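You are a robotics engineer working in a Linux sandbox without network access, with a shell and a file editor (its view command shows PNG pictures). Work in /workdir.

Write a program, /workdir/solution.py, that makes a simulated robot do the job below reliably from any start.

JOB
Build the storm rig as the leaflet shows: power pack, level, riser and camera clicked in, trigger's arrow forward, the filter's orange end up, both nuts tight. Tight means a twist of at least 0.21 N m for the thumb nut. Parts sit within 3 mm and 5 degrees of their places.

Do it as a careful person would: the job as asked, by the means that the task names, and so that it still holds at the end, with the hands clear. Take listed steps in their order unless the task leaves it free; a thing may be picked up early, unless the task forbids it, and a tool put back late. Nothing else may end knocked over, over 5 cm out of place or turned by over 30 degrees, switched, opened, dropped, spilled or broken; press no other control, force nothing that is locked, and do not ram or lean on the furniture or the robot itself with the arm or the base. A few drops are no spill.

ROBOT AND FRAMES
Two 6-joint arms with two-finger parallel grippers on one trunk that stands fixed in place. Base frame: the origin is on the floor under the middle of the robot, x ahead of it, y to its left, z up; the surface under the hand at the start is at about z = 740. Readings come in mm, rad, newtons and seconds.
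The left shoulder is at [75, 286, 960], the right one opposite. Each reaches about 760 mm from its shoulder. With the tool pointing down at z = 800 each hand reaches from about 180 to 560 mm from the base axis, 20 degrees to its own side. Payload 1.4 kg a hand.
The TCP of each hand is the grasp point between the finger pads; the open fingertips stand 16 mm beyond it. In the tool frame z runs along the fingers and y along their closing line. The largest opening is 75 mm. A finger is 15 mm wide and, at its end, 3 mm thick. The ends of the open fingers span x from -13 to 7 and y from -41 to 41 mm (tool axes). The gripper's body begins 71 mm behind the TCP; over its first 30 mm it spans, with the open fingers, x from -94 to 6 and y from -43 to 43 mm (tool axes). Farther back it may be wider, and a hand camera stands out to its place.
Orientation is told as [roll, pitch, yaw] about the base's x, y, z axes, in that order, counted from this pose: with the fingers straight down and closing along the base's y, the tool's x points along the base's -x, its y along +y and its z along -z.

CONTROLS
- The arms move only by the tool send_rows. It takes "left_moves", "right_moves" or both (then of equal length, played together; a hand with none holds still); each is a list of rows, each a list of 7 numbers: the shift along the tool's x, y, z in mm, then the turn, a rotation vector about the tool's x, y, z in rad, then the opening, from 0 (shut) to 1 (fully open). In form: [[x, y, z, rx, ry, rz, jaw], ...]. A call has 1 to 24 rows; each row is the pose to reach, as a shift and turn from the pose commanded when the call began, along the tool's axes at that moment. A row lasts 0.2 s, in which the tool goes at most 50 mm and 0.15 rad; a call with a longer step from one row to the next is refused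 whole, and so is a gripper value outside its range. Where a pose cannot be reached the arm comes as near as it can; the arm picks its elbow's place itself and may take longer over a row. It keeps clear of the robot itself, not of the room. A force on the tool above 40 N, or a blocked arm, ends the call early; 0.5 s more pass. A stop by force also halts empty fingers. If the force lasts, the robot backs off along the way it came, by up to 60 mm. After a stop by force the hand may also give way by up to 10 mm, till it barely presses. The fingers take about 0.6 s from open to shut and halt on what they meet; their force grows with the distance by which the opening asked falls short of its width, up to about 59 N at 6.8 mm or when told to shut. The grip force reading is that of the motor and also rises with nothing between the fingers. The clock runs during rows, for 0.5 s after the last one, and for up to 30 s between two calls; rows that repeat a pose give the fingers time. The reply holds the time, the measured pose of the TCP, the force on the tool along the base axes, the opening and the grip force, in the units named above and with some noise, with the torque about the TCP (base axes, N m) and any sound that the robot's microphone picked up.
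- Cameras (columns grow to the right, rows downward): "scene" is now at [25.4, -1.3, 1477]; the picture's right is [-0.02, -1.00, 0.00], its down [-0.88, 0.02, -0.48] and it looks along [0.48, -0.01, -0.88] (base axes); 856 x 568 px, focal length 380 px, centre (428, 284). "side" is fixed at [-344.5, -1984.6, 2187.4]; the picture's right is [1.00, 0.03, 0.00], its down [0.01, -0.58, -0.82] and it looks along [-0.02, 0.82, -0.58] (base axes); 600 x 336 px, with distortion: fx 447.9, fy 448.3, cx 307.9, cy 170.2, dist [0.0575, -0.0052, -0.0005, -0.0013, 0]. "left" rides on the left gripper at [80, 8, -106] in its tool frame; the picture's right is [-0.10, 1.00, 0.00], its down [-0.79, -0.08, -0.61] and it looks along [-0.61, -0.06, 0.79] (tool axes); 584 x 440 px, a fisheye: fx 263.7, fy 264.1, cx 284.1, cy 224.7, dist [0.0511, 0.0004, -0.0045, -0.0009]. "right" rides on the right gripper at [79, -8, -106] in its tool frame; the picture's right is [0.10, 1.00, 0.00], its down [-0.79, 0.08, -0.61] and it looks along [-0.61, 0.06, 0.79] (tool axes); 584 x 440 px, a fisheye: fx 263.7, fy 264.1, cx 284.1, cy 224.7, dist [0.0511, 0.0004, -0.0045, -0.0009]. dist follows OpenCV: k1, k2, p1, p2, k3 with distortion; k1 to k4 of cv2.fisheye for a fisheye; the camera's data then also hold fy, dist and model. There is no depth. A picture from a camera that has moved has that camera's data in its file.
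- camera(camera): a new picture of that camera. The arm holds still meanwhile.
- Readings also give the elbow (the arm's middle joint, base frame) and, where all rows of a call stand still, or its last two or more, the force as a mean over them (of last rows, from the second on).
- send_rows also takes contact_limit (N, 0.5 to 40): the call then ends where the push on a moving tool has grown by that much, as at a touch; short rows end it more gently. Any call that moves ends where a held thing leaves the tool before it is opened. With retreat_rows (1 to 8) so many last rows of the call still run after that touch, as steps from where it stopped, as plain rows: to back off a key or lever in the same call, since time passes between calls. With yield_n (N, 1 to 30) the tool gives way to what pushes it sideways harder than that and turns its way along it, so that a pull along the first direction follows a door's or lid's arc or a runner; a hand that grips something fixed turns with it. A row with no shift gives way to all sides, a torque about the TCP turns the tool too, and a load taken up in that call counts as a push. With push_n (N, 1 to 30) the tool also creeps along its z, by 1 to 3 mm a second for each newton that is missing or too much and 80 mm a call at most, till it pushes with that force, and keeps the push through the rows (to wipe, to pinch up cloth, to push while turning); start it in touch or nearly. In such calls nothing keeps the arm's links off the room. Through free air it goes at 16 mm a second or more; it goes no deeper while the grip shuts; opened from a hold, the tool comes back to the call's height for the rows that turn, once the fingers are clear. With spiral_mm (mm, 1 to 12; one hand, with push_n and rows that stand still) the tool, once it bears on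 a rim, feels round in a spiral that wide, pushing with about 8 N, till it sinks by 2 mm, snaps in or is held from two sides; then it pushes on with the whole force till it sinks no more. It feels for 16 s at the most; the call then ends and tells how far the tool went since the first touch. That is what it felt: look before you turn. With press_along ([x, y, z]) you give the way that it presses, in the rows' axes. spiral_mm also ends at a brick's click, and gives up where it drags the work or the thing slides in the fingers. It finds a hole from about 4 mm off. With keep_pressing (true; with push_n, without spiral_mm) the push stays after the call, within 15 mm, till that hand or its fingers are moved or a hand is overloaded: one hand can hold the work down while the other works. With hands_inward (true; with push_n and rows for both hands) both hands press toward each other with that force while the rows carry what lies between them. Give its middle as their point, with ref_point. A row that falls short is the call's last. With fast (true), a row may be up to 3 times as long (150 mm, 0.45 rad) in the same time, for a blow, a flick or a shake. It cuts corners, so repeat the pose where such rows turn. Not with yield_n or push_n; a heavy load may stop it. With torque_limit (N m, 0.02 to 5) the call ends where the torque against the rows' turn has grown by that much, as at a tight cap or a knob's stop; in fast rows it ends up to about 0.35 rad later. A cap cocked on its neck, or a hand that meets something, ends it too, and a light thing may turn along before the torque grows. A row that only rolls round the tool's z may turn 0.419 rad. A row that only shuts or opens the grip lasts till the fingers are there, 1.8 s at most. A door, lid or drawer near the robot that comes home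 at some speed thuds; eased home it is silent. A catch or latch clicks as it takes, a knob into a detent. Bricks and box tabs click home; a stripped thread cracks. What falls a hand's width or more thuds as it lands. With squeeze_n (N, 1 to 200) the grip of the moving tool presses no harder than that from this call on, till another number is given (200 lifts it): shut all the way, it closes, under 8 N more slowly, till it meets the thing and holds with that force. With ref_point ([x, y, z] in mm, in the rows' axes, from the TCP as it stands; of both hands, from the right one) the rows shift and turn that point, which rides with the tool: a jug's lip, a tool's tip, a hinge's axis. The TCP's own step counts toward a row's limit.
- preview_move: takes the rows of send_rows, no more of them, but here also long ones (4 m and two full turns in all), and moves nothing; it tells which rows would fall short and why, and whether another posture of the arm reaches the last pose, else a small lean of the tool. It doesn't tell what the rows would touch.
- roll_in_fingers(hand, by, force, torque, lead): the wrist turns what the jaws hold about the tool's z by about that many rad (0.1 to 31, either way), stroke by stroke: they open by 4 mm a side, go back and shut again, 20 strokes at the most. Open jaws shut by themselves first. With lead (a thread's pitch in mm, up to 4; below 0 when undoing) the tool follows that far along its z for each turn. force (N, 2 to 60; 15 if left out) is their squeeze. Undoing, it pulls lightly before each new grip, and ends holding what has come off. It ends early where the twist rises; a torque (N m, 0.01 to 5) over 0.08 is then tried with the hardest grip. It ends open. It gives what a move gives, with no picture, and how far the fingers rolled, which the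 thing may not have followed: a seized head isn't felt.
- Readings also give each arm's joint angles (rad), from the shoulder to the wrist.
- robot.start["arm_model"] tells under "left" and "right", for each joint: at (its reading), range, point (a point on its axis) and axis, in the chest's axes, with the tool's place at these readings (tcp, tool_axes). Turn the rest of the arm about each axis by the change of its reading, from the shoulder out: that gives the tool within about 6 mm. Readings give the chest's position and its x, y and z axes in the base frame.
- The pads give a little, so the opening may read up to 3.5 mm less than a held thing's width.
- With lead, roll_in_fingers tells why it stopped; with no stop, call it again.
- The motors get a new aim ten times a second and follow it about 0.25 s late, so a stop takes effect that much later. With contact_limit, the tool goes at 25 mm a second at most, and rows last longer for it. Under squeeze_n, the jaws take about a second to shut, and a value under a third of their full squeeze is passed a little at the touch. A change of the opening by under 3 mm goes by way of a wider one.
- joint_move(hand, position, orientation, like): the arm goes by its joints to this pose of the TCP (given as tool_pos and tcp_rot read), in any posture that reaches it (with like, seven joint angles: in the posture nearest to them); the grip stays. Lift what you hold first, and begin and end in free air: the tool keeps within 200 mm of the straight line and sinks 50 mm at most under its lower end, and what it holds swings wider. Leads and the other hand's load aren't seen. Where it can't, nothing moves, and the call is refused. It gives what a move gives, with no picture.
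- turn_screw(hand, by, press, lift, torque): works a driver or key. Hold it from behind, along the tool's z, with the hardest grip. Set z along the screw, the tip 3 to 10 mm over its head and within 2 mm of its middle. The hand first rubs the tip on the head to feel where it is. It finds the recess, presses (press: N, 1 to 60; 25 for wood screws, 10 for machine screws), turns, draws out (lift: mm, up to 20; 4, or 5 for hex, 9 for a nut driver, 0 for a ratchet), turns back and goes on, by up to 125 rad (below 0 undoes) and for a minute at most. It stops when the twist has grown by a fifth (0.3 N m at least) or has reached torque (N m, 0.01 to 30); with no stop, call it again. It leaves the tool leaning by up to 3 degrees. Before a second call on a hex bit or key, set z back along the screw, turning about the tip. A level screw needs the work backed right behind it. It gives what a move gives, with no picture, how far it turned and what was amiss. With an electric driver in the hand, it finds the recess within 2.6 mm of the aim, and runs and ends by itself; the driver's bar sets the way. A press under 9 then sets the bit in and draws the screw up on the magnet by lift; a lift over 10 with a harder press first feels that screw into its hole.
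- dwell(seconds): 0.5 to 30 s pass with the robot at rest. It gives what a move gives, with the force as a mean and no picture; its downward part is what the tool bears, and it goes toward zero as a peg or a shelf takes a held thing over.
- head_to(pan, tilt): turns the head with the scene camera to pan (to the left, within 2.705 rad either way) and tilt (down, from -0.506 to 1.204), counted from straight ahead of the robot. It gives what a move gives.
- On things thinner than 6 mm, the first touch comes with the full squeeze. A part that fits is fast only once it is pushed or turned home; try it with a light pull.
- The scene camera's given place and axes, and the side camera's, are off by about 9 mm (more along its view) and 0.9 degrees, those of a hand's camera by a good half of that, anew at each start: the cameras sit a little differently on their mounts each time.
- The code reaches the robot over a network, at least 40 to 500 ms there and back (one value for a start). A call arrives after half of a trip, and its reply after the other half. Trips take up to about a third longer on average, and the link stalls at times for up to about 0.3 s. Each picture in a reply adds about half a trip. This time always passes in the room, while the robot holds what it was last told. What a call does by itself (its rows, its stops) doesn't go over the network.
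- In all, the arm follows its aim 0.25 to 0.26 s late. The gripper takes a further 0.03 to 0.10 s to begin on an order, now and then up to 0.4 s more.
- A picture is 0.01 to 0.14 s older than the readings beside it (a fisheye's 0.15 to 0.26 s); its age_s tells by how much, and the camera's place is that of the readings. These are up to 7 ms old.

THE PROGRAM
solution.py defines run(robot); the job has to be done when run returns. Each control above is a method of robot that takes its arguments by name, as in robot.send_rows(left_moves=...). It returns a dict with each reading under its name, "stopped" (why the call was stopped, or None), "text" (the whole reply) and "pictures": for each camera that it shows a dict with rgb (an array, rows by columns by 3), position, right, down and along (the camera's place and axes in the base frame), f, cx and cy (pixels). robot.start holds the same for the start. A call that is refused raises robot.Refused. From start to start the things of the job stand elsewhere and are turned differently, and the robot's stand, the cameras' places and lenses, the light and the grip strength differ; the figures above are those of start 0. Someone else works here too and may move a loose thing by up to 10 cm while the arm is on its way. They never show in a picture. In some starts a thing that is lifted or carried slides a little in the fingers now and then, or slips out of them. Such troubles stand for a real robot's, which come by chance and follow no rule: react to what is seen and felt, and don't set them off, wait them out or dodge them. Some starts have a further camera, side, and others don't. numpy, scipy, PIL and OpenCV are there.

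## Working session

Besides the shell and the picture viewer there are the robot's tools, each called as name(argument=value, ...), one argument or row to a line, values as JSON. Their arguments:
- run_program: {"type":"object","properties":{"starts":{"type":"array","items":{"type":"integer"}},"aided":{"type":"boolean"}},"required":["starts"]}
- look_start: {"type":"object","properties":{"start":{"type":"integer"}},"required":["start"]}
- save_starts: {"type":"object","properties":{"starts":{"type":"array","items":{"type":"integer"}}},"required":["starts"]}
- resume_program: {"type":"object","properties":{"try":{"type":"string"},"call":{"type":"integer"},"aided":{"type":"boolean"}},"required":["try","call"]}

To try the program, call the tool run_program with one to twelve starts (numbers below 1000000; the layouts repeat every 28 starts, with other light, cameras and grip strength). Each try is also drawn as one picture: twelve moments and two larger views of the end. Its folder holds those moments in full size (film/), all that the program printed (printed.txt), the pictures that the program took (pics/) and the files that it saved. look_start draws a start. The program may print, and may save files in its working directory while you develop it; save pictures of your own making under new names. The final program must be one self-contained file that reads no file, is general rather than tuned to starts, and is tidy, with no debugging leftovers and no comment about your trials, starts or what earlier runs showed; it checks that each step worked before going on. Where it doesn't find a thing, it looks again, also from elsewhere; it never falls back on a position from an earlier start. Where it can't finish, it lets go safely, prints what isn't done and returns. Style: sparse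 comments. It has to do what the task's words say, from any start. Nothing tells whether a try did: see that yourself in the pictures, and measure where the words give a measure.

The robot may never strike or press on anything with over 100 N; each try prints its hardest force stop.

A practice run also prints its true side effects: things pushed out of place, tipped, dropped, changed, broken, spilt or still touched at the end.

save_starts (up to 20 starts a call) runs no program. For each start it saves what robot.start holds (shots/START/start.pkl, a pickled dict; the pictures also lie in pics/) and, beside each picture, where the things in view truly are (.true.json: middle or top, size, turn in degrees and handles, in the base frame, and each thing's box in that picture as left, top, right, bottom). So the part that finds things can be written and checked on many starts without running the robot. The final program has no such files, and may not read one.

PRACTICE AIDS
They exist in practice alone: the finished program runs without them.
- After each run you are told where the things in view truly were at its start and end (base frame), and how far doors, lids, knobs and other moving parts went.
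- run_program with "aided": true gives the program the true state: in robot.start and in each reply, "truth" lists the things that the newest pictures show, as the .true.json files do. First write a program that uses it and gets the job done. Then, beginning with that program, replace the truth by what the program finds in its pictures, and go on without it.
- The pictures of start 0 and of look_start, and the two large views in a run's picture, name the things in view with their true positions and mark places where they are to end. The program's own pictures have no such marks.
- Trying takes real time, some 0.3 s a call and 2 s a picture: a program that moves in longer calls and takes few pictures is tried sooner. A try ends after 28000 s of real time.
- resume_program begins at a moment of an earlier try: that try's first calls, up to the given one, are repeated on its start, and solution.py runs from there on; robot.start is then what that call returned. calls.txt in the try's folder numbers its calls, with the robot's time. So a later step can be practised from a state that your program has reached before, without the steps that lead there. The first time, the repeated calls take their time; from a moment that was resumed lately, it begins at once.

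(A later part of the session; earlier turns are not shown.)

```bash
cd /workdir && ls && ls src && wc -l src/*
```

```text
dev.py
kin.py
mk.py
mkres.py
mv0.py
pics
rec.py
runs
shots
show.py
solution.py
src
start0
tmp
vis.py
a_geo.py
b_shape.py
c_parts.py
d_view.py
e_arm.py
f_belief.py
g_plan.py
h_eyes.py
i_hands.py
j_skills.py
k_job.py
  104 src/a_geo.py
  185 src/b_shape.py
  131 src/c_parts.py
  276 src/d_view.py
  119 src/e_arm.py
  129 src/f_belief.py
  281 src/g_plan.py
  275 src/h_eyes.py
  117 src/i_hands.py
  145 src/j_skills.py
  134 src/k_job.py
 1896 total
```

```bash
cd /workdir && cat src/a_geo.py src/b_shape.py src/c_parts.py
```

```text
"""Builds the storm rig with two arms, guided by the head camera and the hand cameras.

Lengths are in mm, angles in rad, poses are 4x4 matrices.
"""
import itertools
from collections import namedtuple
from functools import lru_cache

import cv2
import numpy as np
from scipy.linalg import block_diag
from scipy.sparse.csgraph import dijkstra
from scipy.spatial.transform import Rotation

TABLE = 740.0
EX, EY, EZ = np.eye(3)
PI = np.pi


class Setback(Exception):
    """A step did not go as planned; the scene has to be looked at anew."""


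# ---------------------------------------------------------------- geometry

def norm(v):
    return np.linalg.norm(v, axis=-1)


def unit(v):
    return v / (norm(v)[..., None] + 1e-12)


def pose(p=(0, 0, 0), R=np.eye(3)):
    T = np.zeros(np.broadcast_shapes(np.shape(p)[:-1], np.shape(R)[:-2]) + (4, 4))
    T[..., :3, :3], T[..., :3, 3], T[..., 3, 3] = R, p, 1
    return T


def spin(axis, angle):
    i, j = (axis + 1) % 3, (axis + 2) % 3
    T = np.tile(np.eye(4), np.shape(angle) + (1, 1))
    T[..., i, i] = T[..., j, j] = np.cos(angle)
    T[..., j, i], T[..., i, j] = np.sin(angle), -np.sin(angle)
    return T


def inv(T):
    R = np.swapaxes(T[..., :3, :3], -1, -2)
    return pose(-(R @ T[..., :3, 3:])[..., 0], R)


def apply(T, X):
    X = np.asarray(X, float)
    return X @ np.swapaxes(T[..., :3, :3], -1, -2) + (T[..., :3, 3] if X.ndim == 1 else T[..., None, :3, 3])


def twist(v):
    v = np.asarray(v, float)
    return pose(v[..., :3], Rotation.from_rotvec(v[..., 3:].copy()).as_matrix())


def untwist(T):
    return np.concatenate([T[..., :3, 3], Rotation.from_matrix(T[..., :3, :3]).as_rotvec()], -1)


def adjoint(T):
    R = T[:3, :3]
    return np.block([[R, np.cross(T[:3, 3], R.T).T], [np.zeros((3, 3)), R]])


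def raised(T, height):
    return pose(np.multiply.outer(height, EZ)) @ T


def standing(x, y, yaw, z=TABLE):
    return pose(np.stack(np.broadcast_arrays(x, y, z), -1)) @ spin(2, yaw)


def yaw_of(T):
    return np.arctan2(T[..., 1, 0] - T[..., 0, 1], T[..., 0, 0] + T[..., 1, 1])


def lean_of(T):
    return np.arccos(np.clip(T[..., 2, 2], -1, 1))


def wrap(a, period=2 * PI):
    return (a + period / 2) % period - period / 2


def gap(A, B):
    v = untwist(inv(A) @ B)
    return norm(v[..., :3]), norm(v[..., 3:])


def line(A, B, steps):
    return A @ twist(np.outer(np.arange(1, steps + 1) / steps, untwist(inv(A) @ B)))


def grid(*axes):
    return np.stack(np.meshgrid(*axes, indexing='ij'), -1).reshape(-1, len(axes))


# ---------------------------------------------------------------- shapes

FACES = ((0, 3, 2, 1), (4, 5, 6, 7), (0, 1, 5, 4), (1, 2, 6, 5), (2, 3, 7, 6), (3, 0, 4, 7))


def prism(colour, low, high, fillet=0.0):
    return dict(colour=colour, corners=np.array([*low, *high], float), fillet=fillet)


def box(colour, x, y, z, fillet=0.0, top=None):
    """A span is (from, to), or one number for a width about zero. `top` tapers the box."""
    def ring(x, y, z):
        (x0, x1), (y0, y1) = [sorted(s) if isinstance(s, tuple) else (-s / 2, s / 2) for s in (x, y)]
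        return [(x0, y0, z), (x1, y0, z), (x1, y1, z), (x0, y1, z)]
    return prism(colour, ring(x, y, z[0]), ring(*(top or (x, y)), z[1]), fillet)


def rod(colour, diameter, at, span, axis=2, fillet=0.0, bore=0.0):
    centre = np.insert(np.array(at, float), axis, 0)
    return dict(colour=colour, radius=diameter / 2, centre=centre, span=span, axis=axis, fillet=fillet, bore=bore / 2)


def frame(colour, at, inside, outside, z):
    (x, y), (a, b), (c, d) = at, np.divide(inside, 2), np.divide(outside, 2)
    return [box(colour, (x - c, x - a), (y - d, y + d), z), box(colour, (x + a, x + c), (y - d, y + d), z),
            box(colour, (x - a, x + a), (y - d, y - b), z), box(colour, (x - a, x + a), (y + b, y + d), z)]


def prism_planes(corners):
    quads = corners[np.array(FACES)]
    normals = unit(np.cross(quads[:, 2] - quads[:, 0], quads[:, 3] - quads[:, 1]))
    return normals, (normals * quads.mean(1)).sum(1)


def prism_edges(solid, step):
    corners, r = solid['corners'], solid['fillet']
    normals, _ = prism_planes(corners)
    for f, g in itertools.combinations(range(6), 2):
        shared = sorted(set(FACES[f]) & set(FACES[g]))
        if len(shared) < 2:
            continue
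        a, b = corners[shared]
        length = norm(b - a)
        if length > 2 * r + 2.5:
            s = np.arange(r + 1, length - r - 1, step)
            s += (length - r - 1 - s[-1]) / 2
            along, n1, n2 = (b - a) / length, normals[f], normals[g]
            P = a + s[:, None] * along - r * (n1 + n2) / (1 + n1 @ n2)
            yield P, along, n1, n2, r


def rod_edges(solid, step):
    k, r, (lo, hi) = solid['axis'], solid['fillet'], solid['span']
    axis, u, v = np.roll(np.eye(3), -k, 0)
    for radius, out, r in ((solid['radius'], 1, r), (solid['bore'], -1, 0)):
        if radius:
            a = np.linspace(0, 2 * PI, max(12, int(6.3 * radius / step)), endpoint=False)[:, None]
            radial = np.cos(a) * u + np.sin(a) * v
            for end, s in ((lo, -1), (hi, 1)):
                P = solid['centre'] + (radius - r) * radial + (end - s * r) * axis
                yield P, np.cross(axis, radial), out * radial, s * axis, r
    s = np.arange(lo + 1 + solid['fillet'], hi - 1 - solid['fillet'], step)
    for side in (axis, -axis):
        yield solid['centre'] + s[:, None] * axis, side, np.zeros(3), np.zeros(3), solid['radius']


def block_of(solid):
    """A solid as an obstacle: its frame, half sizes, and the radius of its corners about that frame's z."""
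    if 'corners' in solid:
        lo, hi = solid['corners'].min(0), solid['corners'].max(0)
        return pose((lo + hi) / 2), (hi - lo) / 2, 0.0
    axes, r, (lo, hi) = np.roll(np.eye(3), -solid['axis'] - 1, 0).T, solid['radius'], solid['span']
    return pose(solid['centre'] + axes[:, 2] * (lo + hi) / 2, axes), np.array([r, r, (hi - lo) / 2]), r


class Shape:
    """A union of coloured prisms and rods, with sample points along its edges."""

    def __init__(self, solids, step=2.0):
        prisms = [s for s in solids if 'corners' in s]
        self.rods = [s for s in solids if 'radius' in s]
        self.solids = prisms + self.rods
        planes = [prism_planes(s['corners']) for s in prisms]
        self.normals = np.array([p[0] for p in planes]).reshape(-1, 6, 3)
        self.offsets = np.array([p[1] for p in planes]).reshape(-1, 6)
        self.colours = np.array([s['colour'] for s in self.solids], float)
        rows = []
        for s in self.solids:
            for P, *rest in (prism_edges if 'corners' in s else rod_edges)(s, step):
                rows.append(np.hstack([P, *(np.broadcast_to(c, P.shape) for c in rest[:3]), np.full((len(P), 1), rest[3])]))
        self.edges = np.vstack(rows)
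        frames, self.halves, self.radii = (np.array(x) for x in zip(*map(block_of, self.solids)))
        self.to_blocks = inv(frames)
        self.skin = self.cover(frames)
        self.lo, self.hi = self.skin.min(0), self.skin.max(0)
        self.middle = (self.lo + self.hi) / 2
        self.reach = norm(self.hi - self.lo) / 2 + 1

    def cover(self, frames, step=13):
        points = []
        for T, half, r in zip(frames, self.halves, self.radii):
            P = grid(*(np.linspace(-h, h, int(2 * h / step) + 2 + (r > 0)) for h in half))
            P = P[(np.abs(P) > half - 1e-6).any(1)]
            if r:
                P[:, :2] *= r / np.maximum(norm(P[:, :2]), r)[:, None]
            points.append(apply(T, P))
        points = np.vstack(points)
        points = points[self.distance(points) > -0.6]
        return points[np.unique(np.round(points / 5), axis=0, return_index=True)[1]]

    def distance(self, X):
        """Signed distance from points (n, 3) to the solids' bounding blocks."""
        d = np.abs(apply(self.to_blocks, X)) - self.halves[:, None]
        r = self.radii[:, None]
        a, b = d[..., 0] + r, d[..., 1] + r
        flat = np.hypot(np.maximum(a, 0), np.maximum(b, 0)) + np.minimum(np.maximum(a, b), 0) - r
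        up = d[..., 2]
        return (np.hypot(np.maximum(flat, 0), np.maximum(up, 0)) + np.minimum(np.maximum(flat, up), 0)).min(0)

    def cast(self, eye, dirs, shrink=0.0):
        """Distance, solid and surface normal where each ray from `eye` first hits."""
        best, which, normal = np.full(len(dirs), np.inf), np.zeros(len(dirs), int), np.zeros((len(dirs), 3))
        to_middle = self.middle - eye
        near = to_middle @ to_middle - np.maximum(dirs @ to_middle, 0) ** 2 < self.reach ** 2
        near |= norm(to_middle) < self.reach
        if not near.any():
            return best, which, normal
        D = dirs[near]
        rows = np.arange(len(D))
        hits, normals = [], []
        if len(self.normals):
            rate = (D @ self.normals.reshape(-1, 3).T).reshape(len(D), -1, 6)
            t = (self.offsets - shrink - self.normals @ eye) / np.where(np.abs(rate) < 1e-9, 1e-9, rate)
            enter = np.where(rate <= -1e-9, t, -np.inf)
            first, last = enter.max(2), np.where(rate > -1e-9, t, np.inf).min(2)
            first = np.where((first < last) & (first > 0), first, np.inf)
            s = first.argmin(1)
            hits.append((first[rows, s], s))
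            normals.append(self.normals[s, enter[rows, s].argmax(1)])
        for i, s in enumerate(self.rods, len(self.normals)):
            t, n = self.cast_rod(s, eye, D, shrink)
            hits.append((t, np.full(len(D), i)))
            normals.append(n)
        hits = np.array(hits)
        k = hits[:, 0].argmin(0)
        best[near], which[near], normal[near] = hits[k, 0, rows], hits[k, 1, rows], np.array(normals)[k, rows]
        return best, which, normal

    @staticmethod
    def cast_rod(s, eye, D, shrink):
        k = s['axis']
        flat = 1 - np.eye(3)[k]
        o, d = (eye - s['centre']) * flat, D * flat
        a, b = (d * d).sum(1) + 1e-12, d @ o

        def wall(radius):
            root = np.sqrt(np.maximum(b * b - a * (o @ o - radius ** 2), 0))
            return (-b - root) / a, (-b + root) / a
        rate = np.where(np.abs(D[:, k]) < 1e-9, 1e-9, D[:, k])
        caps = (np.array([s['span'][0] + shrink, s['span'][1] - shrink])[:, None] - eye[k]) / rate
        t0, t1 = wall(s['radius'] - shrink)
        first, last = np.maximum(t0, caps.min(0)), np.minimum(t1, caps.max(0))
        side = np.where(t0 > caps.min(0), 1.0, 0.0)
        if s['bore']:
            h0, h1 = wall(s['bore'] + shrink)
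            inside = (first > h0) & (first < h1)
            first, side = np.where(inside, h1, first), np.where(inside, -1.0, side)
        normal = np.where(side[:, None] != 0, side[:, None] * unit(o + first[:, None] * d),
                          -np.sign(rate)[:, None] * np.eye(3)[k])
        return np.where((first < last) & (first > 0), first, np.inf), normal

    def outline(self, eye):
        """The edge points as seen from `eye`: place, tangent, rounding, and whether each can show."""
        E = self.edges
        P, T, n1, n2, r = E[:, :3], E[:, 3:6], E[:, 6:9], E[:, 9:12], E[:, 12]
        view = unit(eye - P)
        f1, f2 = (n1 * view).sum(1), (n2 * view).sum(1)
        across = unit(np.cross(T, view))
        across *= np.where(((n1 + n2) * across).sum(1) < 0, -1, 1)[:, None]
        contour = f1 * f2 <= 0
        keep = contour | ((f1 > 0) & (r < 1.2))
        P = P + r[:, None] * np.where(contour[:, None], across, unit(n1 + n2))
        return P, T, np.where(n1.any(1), r, 0), keep


# ---------------------------------------------------------------- the kit

# Colours of level faces against the table's, and how bright upright faces are against level ones.
BLACK, SHINY_BLACK, HOLE = (0.26, 0.26, 0.26, 0.62), (0.3, 0.26, 0.18, 0.6), (0.13, 0.12, 0.12, 1)
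GREY, SCREEN, SLATE = (0.5, 0.51, 0.53, 0.62), (0.5, 0.52, 0.52, 0.62), (0.55, 0.64, 0.7, 0.7)
SILVER, BRASSY, STEEL = (0.88, 0.87, 0.85, 0.77), (1.0, 0.9, 0.6, 0.7), (0.72, 0.71, 0.71, 1)
WHITE, PAPER, CLEAR = (1.1, 1.09, 1.05, 0.85), (1.25, 1.22, 1.18, 1), (0.85, 0.82, 0.78, 1)
YELLOW, ORANGE, AMBER = (1.13, 0.91, 0.3, 0.65), (1.25, 0.66, 0.34, 0.56), (0.66, 0.3, 0.14, 1)
RED, DARK_RED, LIME = (1.0, 0.36, 0.33, 0.6), (0.29, 0.05, 0.04, 1), (1.1, 1.22, 0.48, 0.7)
GREEN, BLUE, MIRROR = (0.46, 0.82, 0.55, 0.6), (0.35, 0.54, 0.79, 0.61), (0.88, 0.88, 0.88, 0.93)
ALONG_Y, ALONG_X = (0, PI), (PI / 2, -PI / 2)
Grip = namedtuple('Grip', 'T width fine cost')
TILTS = np.radians([-25, -12, 0, 10, 20, 30, 38, 44, 50, 60, 70, 80])


def grip(point, closings, width, cost=0.0, tilts=TILTS):
    """Ways to take a part with the fingertips at `point`. A cost of 3 or more means: for shifting it only."""
    closing, tilt = grid(closings, tilts).T
    T = pose(point) @ spin(2, closing) @ spin(0, PI) @ spin(2, PI) @ spin(1, -tilt) @ pose((0, 0, -8))
    return [Grip(t, width, cost < 3, cost + a * a * (1 if a > 0 else 3)) for t, a in zip(T, tilt)]


class Kind:
    """A sort of thing. Its grips are given but for its symmetry.

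    turns: how many turns about z leave it the same (0: round); entry: where it begins to enter its seat;
    lift: how high it comes free; drop: how far over its seat the fingers have to leave it.
    """

    def __init__(self, name, solids, turns=1, grips=(), entry=0.0, lift=10.0, drop=0.0, mass=0.05, push=20):
        self.name, self.shape, self.grips, self.lift, self.drop, self.mass = name, Shape(solids), grips, lift, drop, mass
        self.push = push
        self.entry = entry * EZ if np.isscalar(entry) else np.array(entry, float)
        self.round, self.period = not turns, 2 * PI / (turns or 24)
        self.twins = spin(2, np.arange(turns or 24) * self.period)


def plate_solids():
    solids = [box(YELLOW, 250, 170, (4, 9)), rod(SHINY_BLACK, 26, (88, -64), (9, 16), bore=18.7)]
    for s in (-1, 1):
        solids += frame(SHINY_BLACK, (97 * s, -20), (17, 17), (23.6, 23.6), (9, 41))
        solids.append(rod(BRASSY, 8, (92 * s, 52), (9, 34.5), fillet=1.3))
    return (solids + frame(SHINY_BLACK, (0, 58), (73, 41), (77.4, 44.8), (9, 21.8))
            + frame(SHINY_BLACK, (0, -8), (37.4, 47.4), (44.8, 54.8), (9, 22.7)))


def camera_solids():
    return [box(BLACK, 123, (10, 51.5), (8.8, 62.4), 2), box(SILVER, 123, (10, 51.5), (62.4, 78), 1.5),
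            rod(BLACK, 58.8, (0, 42), (-50, 8), 1), rod(SILVER, 58.8, (0, 42), (8, 10), 1),
            box(BLACK, 70, (-52, -50), (8, 78)), box(BLACK, (-61.1, -37.9), (-5.7, 14), (11.7, 62.8), 5),
            rod(BLACK, 20, (39.9, 31.8), (78, 83.5)), rod(BLACK, 18, (-32, 33.7), (78, 83.5)),
            rod(RED, 8.8, (-51, 21.7), (78, 81)), box(SILVER, 38, (11, 50.5), (78, 90), top=(30, (18.8, 51.5))),
            box(SILVER, (6, 12), (22.8, 46.6), (90, 96.8)), box(SILVER, (-12, -6), (22.8, 46.6), (90, 96.8)),
            box(SCREEN, (-42.3, 35.2), (50.5, 51.8), (13.9, 58.3)), box(BLACK, 21.8, (48.5, 52), (70.1, 85.7)),
            box(BLACK, 36.5, (-9.7, 44), (0, 8))]


def holder_solids():
    solids = [box(GREY, 84, (3.6, 11.5), (77, 83)), box(PAPER, 24.2, (5, 10.2), (82, 83.1)),
              box(GREY, 82, (-11.4, 3.2), (0, 3.3))]
    for s in (-1, 1):
        solids.append(box(GREY, (38.4 * s, 42 * s), (-11.4, 11.5), (0, 82)))
        solids += [box(GREY, (x * s, 42 * s), y, (0, 82))
                   for x, y in ((31.1, (8.8, 11.5)), (32.1, (3.6, 6.2)), (32.1, (-5.6, 0.4)), (32.1, (-11.4, -8.6)))]
    return solids


ARROW = [[(-0.05, -15, z), (0.05, -15, z), (6.1, -4.9, z), (-6.1, -4.9, z)] for z in (29, 30.1)]
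POST_SOLIDS = [box(STEEL, 16, 16, (0, 186)), rod(SILVER, 8, (0, 0), (186, 204), fillet=1)]

PLATE = Kind('ground plate', plate_solids(), 1,
             grip((0, -8, 20), ALONG_X, 44.8, 3) + grip((0, -8, 20), ALONG_Y, 54.8, 3), lift=2, mass=1.0)
LEVEL = Kind('bubble level', [rod(MIRROR, 25, (0, 0), (7, 18.8), fillet=1), rod(MIRROR, 17.5, (0, 0), (0, 7)),
                              rod(LIME, 21, (0, 0), (18, 18.9))], 0,
             grip((0, 0, 17.5), [0], 25), entry=7)
PACK = Kind('power pack', [box(BLACK, 70.6, 38.4, (1.5, 40), 2), box(BLACK, 71, 39, (0, 1.5)),
                           box(GREEN, 66.6, (-14.3, -8.2), (39, 40.1))], 2,
            grip((0, 0, 30), [0], 38.4) + grip((22, 0, 32), ALONG_Y, 38.4, 3) + grip((0, 0, 32), [PI / 2], 70.6, 4),
            entry=13, mass=0.2)
WEIGHT = Kind('round weight', [rod(GREY, 50, (0, 0), (0, 16), fillet=1, bore=10.5),
                               rod(HOLE, 10.5, (0, 0), (0, 15))], 0,
              grip((0, 0, 11.5), [0], 50) + grip((-4, 0, 14), [0], 50, 3, TILTS[6:9]), entry=25.5, mass=0.25)
RISER = Kind('camera riser', [box(BLUE, 36.3, 46.3, (0, 39.7)), box(BLUE, 48.1, 66, (39.7, 45)),
                              *frame(BLUE, (0, 0), (38.1, 56.3), (48.1, 66), (45, 52)),
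                              box(RED, (23, 28), 28, (40.4, 48.5), 0.8)], 1,
             grip((0, 0, 46), ALONG_Y, 66) + [g for s in (-1, 1) for g in grip((14 * s, 0, 47), ALONG_Y, 66, 3)
                                              + grip((0, 26 * s, 47), [-s * PI / 2], 48.1, 3)], entry=13.7)
CAMERA = Kind('silver camera', camera_solids(), 1,
              grip((32, 30.7, 66), ALONG_Y, 41.5) + grip((40, 30.7, 64), ALONG_Y, 41.5, 0.5)
              + grip((0, -20, 44), ALONG_X, 58.8, 3) + grip((-28, 30.7, 73), ALONG_Y, 41.5, 3.5), entry=7,
              mass=0.5)
TRIGGER = Kind('lightning trigger', [box(ORANGE, 34, (-19.7, 22.5), (6, 30), 2.5), prism(BLACK, *ARROW),
                                     rod(BLACK, 13, (0, 18), (-22.4, -19), 1), box(BLACK, 18, (-7.5, 10.5), (0, 2)),
                                     box(BLACK, 10, (-5, 8), (2, 6))], 1,
               grip((0, 1.4, 20), ALONG_X, 34) + grip((0, 0, 21), ALONG_Y, 45, 3), entry=(0, 22, 0))
HOLDER = Kind('filter holder', holder_solids(), 1,
              grip((0, 7.5, 82), ALONG_Y, 8) + [g for s in (-1, 1) for g in grip((38 * s, 0, 66), ALONG_Y, 23, 3)
                                                + grip((36.6 * s, 0, 62), ALONG_X, 11, 3.5)], entry=77)
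DARK_FILTER = Kind('square dark filter', [box(BLACK, 75, 2, (0, 75))], 2,
                   [g for x in (0, -20, 20) for g in grip((x, 0, 71), [0], 2, abs(x) / 20)], entry=79.7, lift=24,
                   drop=22)
TALL_FILTER = Kind('tall graduated filter',
                   [box(colour, 75, 2, z) for colour, z in
                    zip(np.linspace(CLEAR, AMBER, 6), itertools.pairwise((0, 42, 47, 52, 57, 63, 100)))], 2,
                   [g for x in (0, -20, 20) for g in grip((x, 0, 94), [0], 2, abs(x) / 20)], entry=79.7, lift=24)
POST = Kind('roof post', POST_SOLIDS, 4,
            [g for z in (172, 140, 110) for g in grip((0, 0, z), [0], 16, (172 - z) / 200)],
            entry=32, lift=34)
ROOF = Kind('rain roof', [box(SLATE, 230, 160, (0, 3)), box(BLACK, 69, 13.6, (3, 24), 1.5)]
            + [rod(SILVER, 8.5, (97 * s, 0), (2.5, 3.1)) for s in (-1, 1)], 2,
            grip((0, 0, 15), [0], 13.6) + grip((0, 0, 16), [PI / 2], 69, 2), entry=18)
NUT = Kind('thumb nut', [rod(RED, 30, (0, 0), (4.5, 14), fillet=0.7, bore=8.4), rod(RED, 16, (0, 0), (0, 4.5)),
                         rod(DARK_RED, 8.4, (0, 0), (4.5, 13.7))], 0,
           grip((0, 0, 11), [0], 30, 0, [0]) + grip((0, 0, 11.5), [0], 30, 3), entry=15)
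FILTER_STAND = Kind('filter stand', [box(WHITE, 111, 64, (0, 5))]
                    + [box(WHITE, 82.8, (17 * s, 24 * s), (5, 21)) for s in (-1, 1)], 2)
POST_STAND = Kind('post stand', [box(WHITE, 115, 37, (0, 5))]
                  + [box(WHITE, (22.6 * s, 47.4 * s), 24.8, (5, 30)) for s in (-1, 1)], 2)
LEAFLET = Kind('leaflet', [prism(PAPER, *[[(x, y + d, z) for x, d in ((-210, 0), (210, 0), (210, 3), (-210, 3))]
                                          for y, z in ((0, 0), (148, 257))])])
SHELF = Shape([box(GREY, (-200, 168), 880, (790, 864))], 50)

# The leaflet's order: part, the step that it sits on (None: the plate), and its place there.
STEPS = [(LEVEL, None, (88, -64, 9)), (PACK, None, (0, 58, 9)),
         (WEIGHT, None, (-92, 52, 9)), (WEIGHT, None, (92, 52, 9)),
         (RISER, None, (0, -8, 9)), (CAMERA, 4, (0, -17.2, 45)), (TRIGGER, 5, (0, 32.5, 92)),
         (HOLDER, 5, (0, -58.4, 1)), (DARK_FILTER, 7, (0, 1.9, 3.3)), (TALL_FILTER, 7, (0, -7.1, 3.3)),
         (POST, None, (97, -20, 9)), (POST, None, (-97, -20, 9)), (ROOF, None, (0, -20, 195)),
         (NUT, 12, (97, 0, 3)), (NUT, 12, (-97, 0, 3))]
```

```bash
cd /workdir && cat src/d_view.py src/e_arm.py
```

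```text
# ---------------------------------------------------------------- pictures

def told_pose(picture):
    axes = np.array([picture[k] for k in ('right', 'down', 'along')]).T
    return pose(picture['position'], Rotation.from_matrix(axes).as_matrix())


def tone(rgb):
    """Colours in units of how much a surface's look may vary."""
    t = np.log(np.maximum(rgb, 0) + 0.2) @ np.float32([[0.9, 5, 0], [0.9, -5, -5], [0.9, 0, 5]])
    t[..., 1:] /= np.sqrt(1 + norm(t[..., 1:]) / 1.5)[..., None]
    return t.astype(np.float32)


def likeness(a, b):
    return np.exp(-0.5 * ((a - b) ** 2).sum(-1))


class View:
    """One picture, with its colours scaled so that the table is a neutral 1."""

    def __init__(self, picture, camera):
        self.camera = camera
        self.f = np.array([picture['f'], picture.get('fy', picture['f'])])
        self.c = np.array([picture['cx'], picture['cy']])
        self.fisheye = np.array(picture['dist']) if picture.get('model') == 'fisheye' else None
        self.raw = np.asarray(picture['rgb'], np.float32)
        self.size = np.array(self.raw.shape[1::-1])
        self.blocked = np.zeros(self.raw.shape[:2], np.uint8)
        self.rgb = self.tones = None

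    def balance(self, spots, white):
        """Divides by the table's colour at `spots`, which mostly show it. `white` serves if they are too few."""
        light = 1.0
        if len(spots) > 40:
            logs = np.log(self.sample(spots, cv2.blur(self.raw, (3, 3))) + 1)
            feature = np.c_[logs.mean(1) * 0.25, logs[:, 0] - logs[:, 1], logs[:, 2] - logs[:, 1]]
            crowd = (norm(feature[:, None] - feature) < 0.04).sum(1) * np.exp(2 * logs.min(1))
            like = norm(feature - feature[crowd.argmax()]) < 0.06
            white = np.exp(np.median(logs[like], 0))

            def terms(uv):
                x, y = ((uv - self.c) / 300).T
                return np.stack([1 + 0 * x, x, y, x * x, x * y, y * y], 1)
            A, b = terms(spots[like]), (logs[like] - np.log(white)).mean(1)
            w = np.ones(len(b))
            for _ in range(4):
                k = np.linalg.solve(A.T @ (A * w[:, None]) + np.eye(6), A.T @ (w * b))
                w = 1 / (1 + ((b - A @ k) / 0.03) ** 2)
            coarse = terms(grid(*(np.linspace(0, n, 16) for n in self.size))) @ k
            coarse = np.clip(coarse, (A @ k).min(), (A @ k).max()).reshape(16, 16).T
            light = cv2.resize(np.exp(coarse), tuple(self.size))[..., None]
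        self.rgb = (self.raw / white / light).astype(np.float32)
        self.tones = tone(cv2.GaussianBlur(self.rgb, (0, 0), 0.6))
        return white

    def block(self, X, radii):
        X = apply(inv(self.camera.T), X)
        for uv, x, r in zip(self.project(X), X, radii):
            if x[2] > r:
                cv2.circle(self.blocked, tuple(uv.astype(int).tolist()), int(r * self.f[0] / x[2]) + 3, 1, -1)

    def project(self, X):
        if self.fisheye is None:
            return self.c + self.f * X[..., :2] / np.maximum(X[..., 2:], 1)
        r = np.hypot(X[..., 0], X[..., 1]) + 1e-9
        t = np.minimum(np.arctan2(r, X[..., 2]), 1.5)
        return self.c + self.f * X[..., :2] * (t * np.polyval([*self.fisheye[::-1], 1], t * t) / r)[..., None]

    def rays(self, uv):
        m = (np.asarray(uv, float) - self.c) / self.f
        if self.fisheye is None:
            return unit(np.concatenate([m, np.ones_like(m[..., :1])], -1))
        r = t = norm(m)[..., None] + 1e-9
        for _ in range(5):
            t = r / np.polyval([*self.fisheye[::-1], 1], t * t)
        return np.concatenate([m / r * np.sin(t), np.cos(t)], -1)

    def pixel(self, X):
        return self.project(apply(inv(self.camera.T), X))

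    def sample(self, uv, image):
        flat = np.asarray(uv, np.float32).reshape(-1, 2)
        if not len(flat):
            return np.zeros(np.shape(uv)[:-1] + image.shape[2:])
        spots = np.resize(flat, (-(-len(flat) // 512), 512, 2))
        out = cv2.remap(image, spots, None, cv2.INTER_LINEAR, borderMode=cv2.BORDER_REPLICATE)
        return out.reshape(-1, *image.shape[2:])[:len(flat)].reshape(np.shape(uv)[:-1] + image.shape[2:])

    def shows(self, uv, margin=3):
        inside = ((uv > margin) & (uv < self.size - 1 - margin)).all(-1)
        if self.fisheye is not None:
            inside &= norm(uv - self.c) < 296 - margin
        return inside & (self.sample(uv, self.blocked) == 0)


def first_hits(scene, dirs, shrink=0.0, up=EZ):
    """Casts rays from the camera into a list of (shape, pose in the camera's frame)."""
    best, owner = np.full(len(dirs), np.inf), np.full(len(dirs), -1)
    colour, normal = np.tile([0.92, 0.92, 0.92, 1], (len(dirs), 1)), np.zeros((len(dirs), 3))
    for i, (shape, M) in enumerate(scene):
        t, which, n = shape.cast(-M[:3, 3] @ M[:3, :3], dirs @ M[:3, :3], shrink)
        m = t < best
        best[m], owner[m], colour[m], normal[m] = t[m], i, shape.colours[which[m]], n[m] @ M[:3, :3].T
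    shade = colour[:, 3] + (1 - colour[:, 3]) * np.maximum(normal @ up, 0)
    return best, owner, colour[:, :3] * shade[:, None], normal


def thinned(index, most):
    return index[np.unique(np.linspace(0, len(index) - 1, min(most, len(index))).astype(int))]


class Match:
    """Compares parts, a list of (shape, pose in the subject's frame), with a picture.

    M stands for the subject's pose in the camera's frame; `others` may hide it.
    """

    def __init__(self, view, parts, others):
        self.view, self.parts, self.others, self.up = view, parts, others, view.camera.T[2, :3]
        self.skin = np.vstack([apply(L, shape.skin) for shape, L in parts])
        self.middle = (self.skin.min(0) + self.skin.max(0)) / 2
        self.reach = norm(self.skin - self.middle).max()

    def size(self, M):
        return self.view.f[0] * self.reach / max(norm(apply(M, self.middle)), self.reach)

    def nearby(self, M, extra=0.0):
        def cone(X, reach):
            return unit(X), np.arcsin(reach / norm(X)) if reach < norm(X) else PI
        axis, width = cone(apply(M, self.middle), self.reach)
        cones = [cone(apply(N, shape.middle), shape.reach) for shape, N in self.others]
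        return [other for other, (a, w) in zip(self.others, cones) if np.arccos(min(a @ axis, 1)) < width + w + extra]

    def edges(self, M, others, most):
        """The edge points that the picture should show, with the colours to either side."""
        view, own = self.view, [(shape, M @ L) for shape, L in self.parts]
        rows = []
        for (shape, L), (_, N) in zip(self.parts, own):
            P, T, fillet, keep = shape.outline(inv(N)[:3, 3])
            rows.append(np.c_[apply(L, P), T @ L[:3, :3].T, fillet][keep])
        rows = np.vstack(rows)
        P, fillet, X = rows[:, :3], rows[:, 6], apply(M, rows[:, :3])
        uv = view.project(X)
        along = view.project(X + rows[:, 3:6] @ M[:3, :3].T) - uv
        index = thinned(np.flatnonzero(view.shows(uv) & (X[:, 2] > 5) & (norm(along) > 0.12)), 3 * most)
        scene = own + others
        index = thinned(index[first_hits(scene, unit(X[index]), 0.3)[0] > norm(X[index]) - 0.5 - 1.5 * fillet[index]], most)
        uv, normal = uv[index], unit(along[index]) @ [[0, 1], [-1, 0]]
        aside = normal * (1.2 + 0.45 * fillet[index] * view.f[0] / norm(X[index]))[:, None]
        sides = first_hits(scene, view.rays(np.vstack([uv - aside, uv + aside])), up=self.up)
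        (t0, t1), (o0, o1), (c0, c1), (n0, n1) = (np.split(x, 2) for x in sides)
        strong = norm(c1 - c0) > 0.2
        crease = ((n0 * n1).sum(1) < 0.8) | (o0 != o1) | (np.abs(np.minimum(t0, 1e4) - np.minimum(t1, 1e4)) > 8)
        real = (strong | crease) & ((o0 >= 0) & (o0 < len(own)) | (o1 >= 0) & (o1 < len(own)))
        return Edges(view, P[index][real], uv[real], normal[real], (c1 - c0)[real])

    def face(self, M, others, most):
        """Pixels that the parts should cover, their colours, and which of them nothing else hides."""
        view, own = self.view, [(shape, M @ L) for shape, L in self.parts]
        uv = np.clip(view.project(apply(M, self.skin)), -100, view.size + 100)
        lo, hi = uv.min(0) - 1, uv.max(0) + 1
        step = max(1.0, np.sqrt(np.prod(hi - lo) / (3 * most)))
        uv = grid(*(np.arange(a + step / 2, b, step) for a, b in zip(lo, hi)))
        depth, owner, colour, _ = first_hits(own, view.rays(uv), up=self.up)
        index = thinned(np.flatnonzero(owner >= 0), most)
        free = view.shows(uv[index]) & (first_hits(others, view.rays(uv[index]))[0] > depth[index])
        return uv[index], tone(colour[index]), free

    def colours(self, M):
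        """The share of the parts that is in sight, and how well its colours agree."""
        uv, tones, free = self.face(M, self.nearby(M), 400)
        if free.sum() < 5:
            return 0.0, 0.0
        return free.mean(), likeness(self.view.sample(uv[free], self.view.tones), tones[free]).mean()

    def pixel_rates(self, M):
        moved = self.view.project(apply(M @ twist(np.vstack([np.zeros(6), 1e-4 * np.eye(6)])), self.middle))
        return moved[0], (moved[1:] - moved[0]).T / 1e-4

    def search(self, M, spread, turns):
        """Shifts and turns the parts' look across the picture. Gives (score, pose) for each turn."""
        view, size = self.view, self.size(M)
        centre, J = self.pixel_rates(M)
        C = J @ spread @ J.T + np.eye(2)
        span = np.minimum(3 * np.sqrt(np.diag(C)), 110)
        step = max(np.clip(size / 22, 1, 3.5), np.sqrt(span.prod() / 350))
        shifts = grid(*(np.arange(-(s // step), s // step + 1) * step for s in span))
        far = ((shifts @ np.linalg.inv(C)) * shifts).sum(1)
        shifts, far = shifts[far < 9.5][:, None], far[far < 9.5]
        soft = cv2.GaussianBlur(view.rgb, (0, 0), 0.5 * step)
        hiders = self.hiders(M, centre, span + 1.3 * size)
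        found = []
        for turn in turns:
            N = M @ pose(self.middle) @ spin(2, turn) @ pose(-self.middle)
            edges, (uv, tones, _) = self.edges(N, [], 110), self.face(N, [], 90)
            if len(edges.uv) < 6 or len(uv) < 4:
                continue
            at, across = edges.uv + shifts, (0.7 + 0.8 * step) * edges.normal
            response = np.minimum(edges.response(view.sample(at + across, soft) - view.sample(at - across, soft)), 1)
            score = 1 - 0.012 * far
            for value, where, weight in ((response, at, edges.trust),
                                         (likeness(view.sample(uv + shifts, view.tones), tones), uv + shifts, np.ones(len(uv)))):
                score = score * ((value + (0.4 - value) * view.sample(where, hiders)) @ weight) / weight.sum()
            found.append((score.max(), self.steer(N, spread, centre + shifts[score.argmax(), 0])))
        return found

    def hiders(self, M, centre, span):
        """1 at the pixels about `centre` where something lies before the parts."""
        view = self.view
        mask = np.ones(view.blocked.shape, np.float32)
        lo, hi = np.maximum(centre - span, 1).astype(int), np.minimum(centre + span, view.size - 1).astype(int)
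        if (hi > lo + 1).all():
            counts = np.minimum(hi - lo, 70)
            uv = grid(*(np.linspace(a, b, n) for a, b, n in zip(lo, hi - 1, counts)))
            depth = first_hits(self.nearby(M, span.max() / view.f[0]), view.rays(uv))[0]
            hidden = (depth < norm(apply(M, self.middle)) + 0.3 * self.reach) | ~view.shows(uv, 1)
            mask[lo[1]:hi[1], lo[0]:hi[0]] = cv2.resize(np.float32(hidden.reshape(counts).T), tuple(hi - lo))
        return mask

    def steer(self, M, spread, target):
        for _ in range(3):
            centre, J = self.pixel_rates(M)
            M = M @ twist(spread @ J.T @ np.linalg.solve(J @ spread @ J.T + 0.1 * np.eye(2), target - centre))
        return M

    def refine(self, M, prior, spread, reaches):
        """Fits the pose to the picture's edges. Gives it, the share of the edges found, and what they tell (6x6)."""
        stiff, others = np.linalg.inv(spread), self.nearby(M, 0.05)
        for reach in reaches:
            edges = self.edges(M, others, 450)
            if len(edges.uv) < 10:
                return M, 0.0, np.zeros((6, 6))
            offset, quality = edges.offsets(reach)
            length = edges.trust.sum() * min(1.0, 6 * self.size(M) / len(offset))
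            weight = quality * edges.trust * min(length, 60) / edges.trust.sum() / 0.45 ** 2
            for width in np.linspace(reach, max(0.3 * reach, 0.6), 4):
                J, moved = edges.rates(M)
                miss = offset - moved
                w = weight / (1 + (miss / width) ** 2) ** 2
                info = J.T @ (J * w[:, None])
                M = M @ twist(np.linalg.solve(info + stiff, J.T @ (w * miss) + stiff @ untwist(inv(M) @ prior)))
        return M, np.average((quality > 0.3) & (np.abs(miss) < 1.2), weights=edges.trust ** 2), info


class Edges:
    def __init__(self, view, P, uv, normal, change):
        self.view, self.P, self.uv, self.normal, self.change = view, P, uv, normal, change
        self.strong = norm(change) > 0.2
        self.trust = np.where(self.strong, 1.0, 0.2)

    def response(self, step):
        """How well the colour steps (..., edge, 3) match the expected ones; 1 is well."""
        signed = np.einsum('...ij,ij->...i', step, unit(self.change) / (0.1 + 0.3 * norm(self.change))[:, None])
        return np.where(self.strong, np.maximum(signed, 0), norm(step) / 0.25)

    def offsets(self, reach):
        """Distance along each normal to the best matching step in the picture, and its quality."""
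        s = np.arange(-reach - 1.5, reach + 1.6, 0.5)
        across, side = self.uv + s[:, None, None] * self.normal, self.normal @ [[0, 1], [-1, 0]]
        profile = sum(self.view.sample(across + k * side, self.view.rgb) for k in (-1, 0, 1)) / 3
        response = self.response(profile[4:] - profile[:-4])
        a, b, c, s = response[:-2], response[1:-1], response[2:], s[3:-3]
        merit = np.where((b >= a) & (b > c), np.minimum(b, 1.2) + 0.1 * b, 0) * np.exp(-(s[:, None] / reach) ** 2)
        k, n = merit.argmax(0), np.arange(len(side))
        a, b, c = a[k, n], b[k, n], c[k, n]
        offset = s[k] + 0.25 * np.clip((a - c) / np.minimum(a - 2 * b + c, -1e-6), -1, 1)
        return offset, np.where(merit[k, n] > 0, np.clip((b - 0.2) / 0.6, 0, 1), 0)

    def rates(self, M):
        X = apply(M, self.P)
        uv = self.view.project(X)
        grad = ((self.view.project(X + 0.1 * M[:3, :3].T[:, None]) - uv) * self.normal).sum(-1).T * 10
        return np.hstack([grad, np.cross(self.P, grad)]), ((uv - self.uv) * self.normal).sum(1)


# ---------------------------------------------------------------- arm model

LIMITS = np.array([[-2.583, 3.019], [-1.536, 2.059], [0.45, 3.054], [-1.536, 1.536], [0.15, 2.99], [-2.059, 2.059]])
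UPPER_ARM, FOREARM, ELBOW_BEND, WRIST = 264.0, np.hypot(60, 245), np.arctan2(60, 245), 74.0
FLANGE = pose((44, 0, 166.4))
TOOL_DOWN = pose(R=np.diag([-1.0, 1, -1]))
FULL_OPENING = 75.0
# Sections of a finger: z, back x, front x, thickness.
FINGER = np.array([(16, -5.3, 4.5, 2.9), (2, -17.8, 4.7, 5.2), (-14, -28.2, 5.6, 7.8), (-34, -41.1, 5.0, 16.9),
                   (-52, -57.1, 5.4, 23.9), (-62, -95, 7, 25), (-76, -95, 7, 25)])


def link_frames(side, q):
    """Frames of the upper arm, forearm, wrist and tool for joint angles (..., 6)."""
    q = np.moveaxis(q, -1, 0)
    upper = pose((60, -300 * side, 960)) @ spin(2, side * q[0]) @ pose((20, 0, 0)) @ spin(1, q[1])
    fore = upper @ pose((0, 0, UPPER_ARM)) @ spin(1, q[2])
    wrist = fore @ pose((-60, 0, 245)) @ spin(1, q[3]) @ pose((0, 0, WRIST))
    tool = wrist @ spin(0, side * q[4]) @ spin(1, q[5]) @ spin(0, -side * PI / 2) @ FLANGE
    return upper, fore, wrist, tool


def joint_angles(side, T):
    hand = T @ inv(FLANGE) @ spin(0, side * PI / 2)
    x, y, z = np.moveaxis(hand[..., :3, 3] - (60, -300 * side, 960), -1, 0)
    heading = np.arctan2(y, x)
    M = spin(2, -heading) @ hand
    pitch = np.arctan2(side * M[..., 0, 1], side * M[..., 2, 1]) % (2 * PI)
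    r, z = np.hypot(x, y) - 20 - WRIST * np.sin(pitch), z - WRIST * np.cos(pitch)
    elbow = np.arccos(np.clip((r * r + z * z - UPPER_ARM ** 2 - FOREARM ** 2) / (2 * UPPER_ARM * FOREARM), -1, 1))
    shoulder = np.arctan2(r, z) - np.arctan2(FOREARM * np.sin(elbow), UPPER_ARM + FOREARM * np.cos(elbow))
    return np.stack([side * heading, shoulder, elbow + ELBOW_BEND, pitch - shoulder - elbow - ELBOW_BEND,
                     np.arccos(np.clip(M[..., 1, 1], -1, 1)), np.arctan2(side * M[..., 1, 0], -side * M[..., 1, 2])], -1)


def joint_room(q):
    return np.minimum(q - LIMITS[:, 0], LIMITS[:, 1] - q).min(-1)


def levers(q):
    """How far the hand's weight acts from each joint, in units of 300 mm."""
    pitch = q[..., 1:4].sum(-1)
    wrist = (WRIST + 76 * np.sin(q[..., 4])) * np.sin(pitch)
    elbow = wrist + FOREARM * np.sin(q[..., 1] + q[..., 2] - ELBOW_BEND)
    roll = -76 * np.cos(q[..., 4]) * np.cos(pitch)
    return np.stack([0 * roll, elbow + UPPER_ARM * np.sin(q[..., 1]), elbow, wrist, roll, 0 * roll], -1) / 300


class Kinematics:
    """The true pose of a tool for its joint readings."""
    OFFSET, SAG, BASE, TIP, SLACK, LOAD = (slice(k, k + 6) for k in range(0, 36, 6))
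    MEAN = np.r_[np.zeros(6), 0, 0, 0.02, 0.03, 0.01, 0, np.zeros(6), 2.4, 0, -2.9, np.zeros(15)]
    SPREAD = np.r_[0.01, 0.01, 0.015, 0.035, 0.03, 0.04, 0, 0.01, 0.01, 0.015, 0.02, 0,
                   9, 4, 4, 0.008, 0.008, 0.003, 2, 1.5, 2, 0.005, 0.005, 0.005, np.full(6, 0.002), np.zeros(6)]

    def __init__(self, side, values):
        self.side, self.values = side, values
        root = pose((60, -300 * side, 960))
        self.base, self.tip = root @ twist(values[..., self.BASE]) @ inv(root), twist(values[..., self.TIP])

    def bend(self, q):
        v = self.values
        return v[..., self.OFFSET] + v[..., self.SLACK] + (v[..., self.SAG] + v[..., self.LOAD]) * levers(q)

    def frames(self, q):
        *links, tool = (self.base @ T for T in link_frames(self.side, q + self.bend(q)))
        return *links, tool @ self.tip

    def joints(self, T):
        true = joint_angles(self.side, inv(self.base) @ T @ inv(self.tip))
        return true - self.bend(true - self.bend(true - self.bend(true)))


def finger_shape(side, sections):
    rings = [[(b, 0, z), (f, 0, z), (f, side * t, z), (b, side * 0.6 * t, z)][::side] for z, b, f, t in sections]
    return Shape([prism(BLACK, low, high) for high, low in zip(rings, rings[1:])])


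FINGER_TIPS = {side: finger_shape(side, FINGER[:5]) for side in (-1, 1)}
FINGER_ROOTS = {side: finger_shape(side, np.array([(-49, -58, 8, 25), (-76, -95, 10, 28)])) for side in (-1, 1)}
GRIPPER_BODY = Shape([box(BLACK, (-95, 10), 92, (-125, -62))], 20)


def fingers(shapes, opening):
    return [(shape, pose((0, side * opening / 2, 0))) for side, shape in shapes.items()]


def finger_balls():
    balls = []
    for z in (14.5, 9, 2, -6, -15, -26, -39, -53, -68):
        back, front, thick = (np.interp(-z, -FINGER[:, 0], FINGER[:, k]) for k in (1, 2, 3))
        r, back = thick / 2, back - 3
        balls += [(x, r, z, r) for x in np.linspace(back + r, front + 1 - r, int((front - back) / (7 + r)) + 2)]
    return np.array(balls)


FINGER_BALLS = finger_balls()
# Balls (x, y, z, radius) that fill each link, in the link's frame.
HAND_BALLS = np.array([(x, y, -82, 16) for x in (-80, -55, -30, -7) for y in (-31, 0, 31)]
                      + [(-44, 0, z, 33) for z in (-105, -135, -166)]
                      + [(-82, 0, -108, 18), (5, 0, -120, 16), (30, 0, -120, 16), (55, 0, -120, 18), (88, 0, -118, 26)])
WRIST_BALLS = np.array([(-72, 0, 0, 42), (-35, 0, -25, 35), (0, 0, -74, 45)])
FOREARM_BALLS = np.array([(0, 0, 0, 55), (-50, 0, 10, 58), (-50, 0, 55, 55), (-55, 0, 100, 50), (-60, 0, 145, 46),
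                          (-60, 0, 190, 44)])
UPPER_BALLS = np.array([(0, 0, z, 45) for z in range(-90, 220, 50)])


def hand_balls(opening):
    finger = FINGER_BALLS + (0, opening / 2, 0, 0)
    return np.vstack([finger, finger * (1, -1, 1, 1), HAND_BALLS])


def segment_distance(X, a, b):
    """From points (n, m, 3) to the segments from a to b, each (3) or (n, 3)."""
    a, d = np.asarray(a, float)[..., None, :], (np.asarray(b, float) - a)[..., None, :]
    s = np.clip(((X - a) * d).sum(-1) / (d * d).sum(-1), 0, 1)
    return norm(X - a - s[..., None] * d)
```

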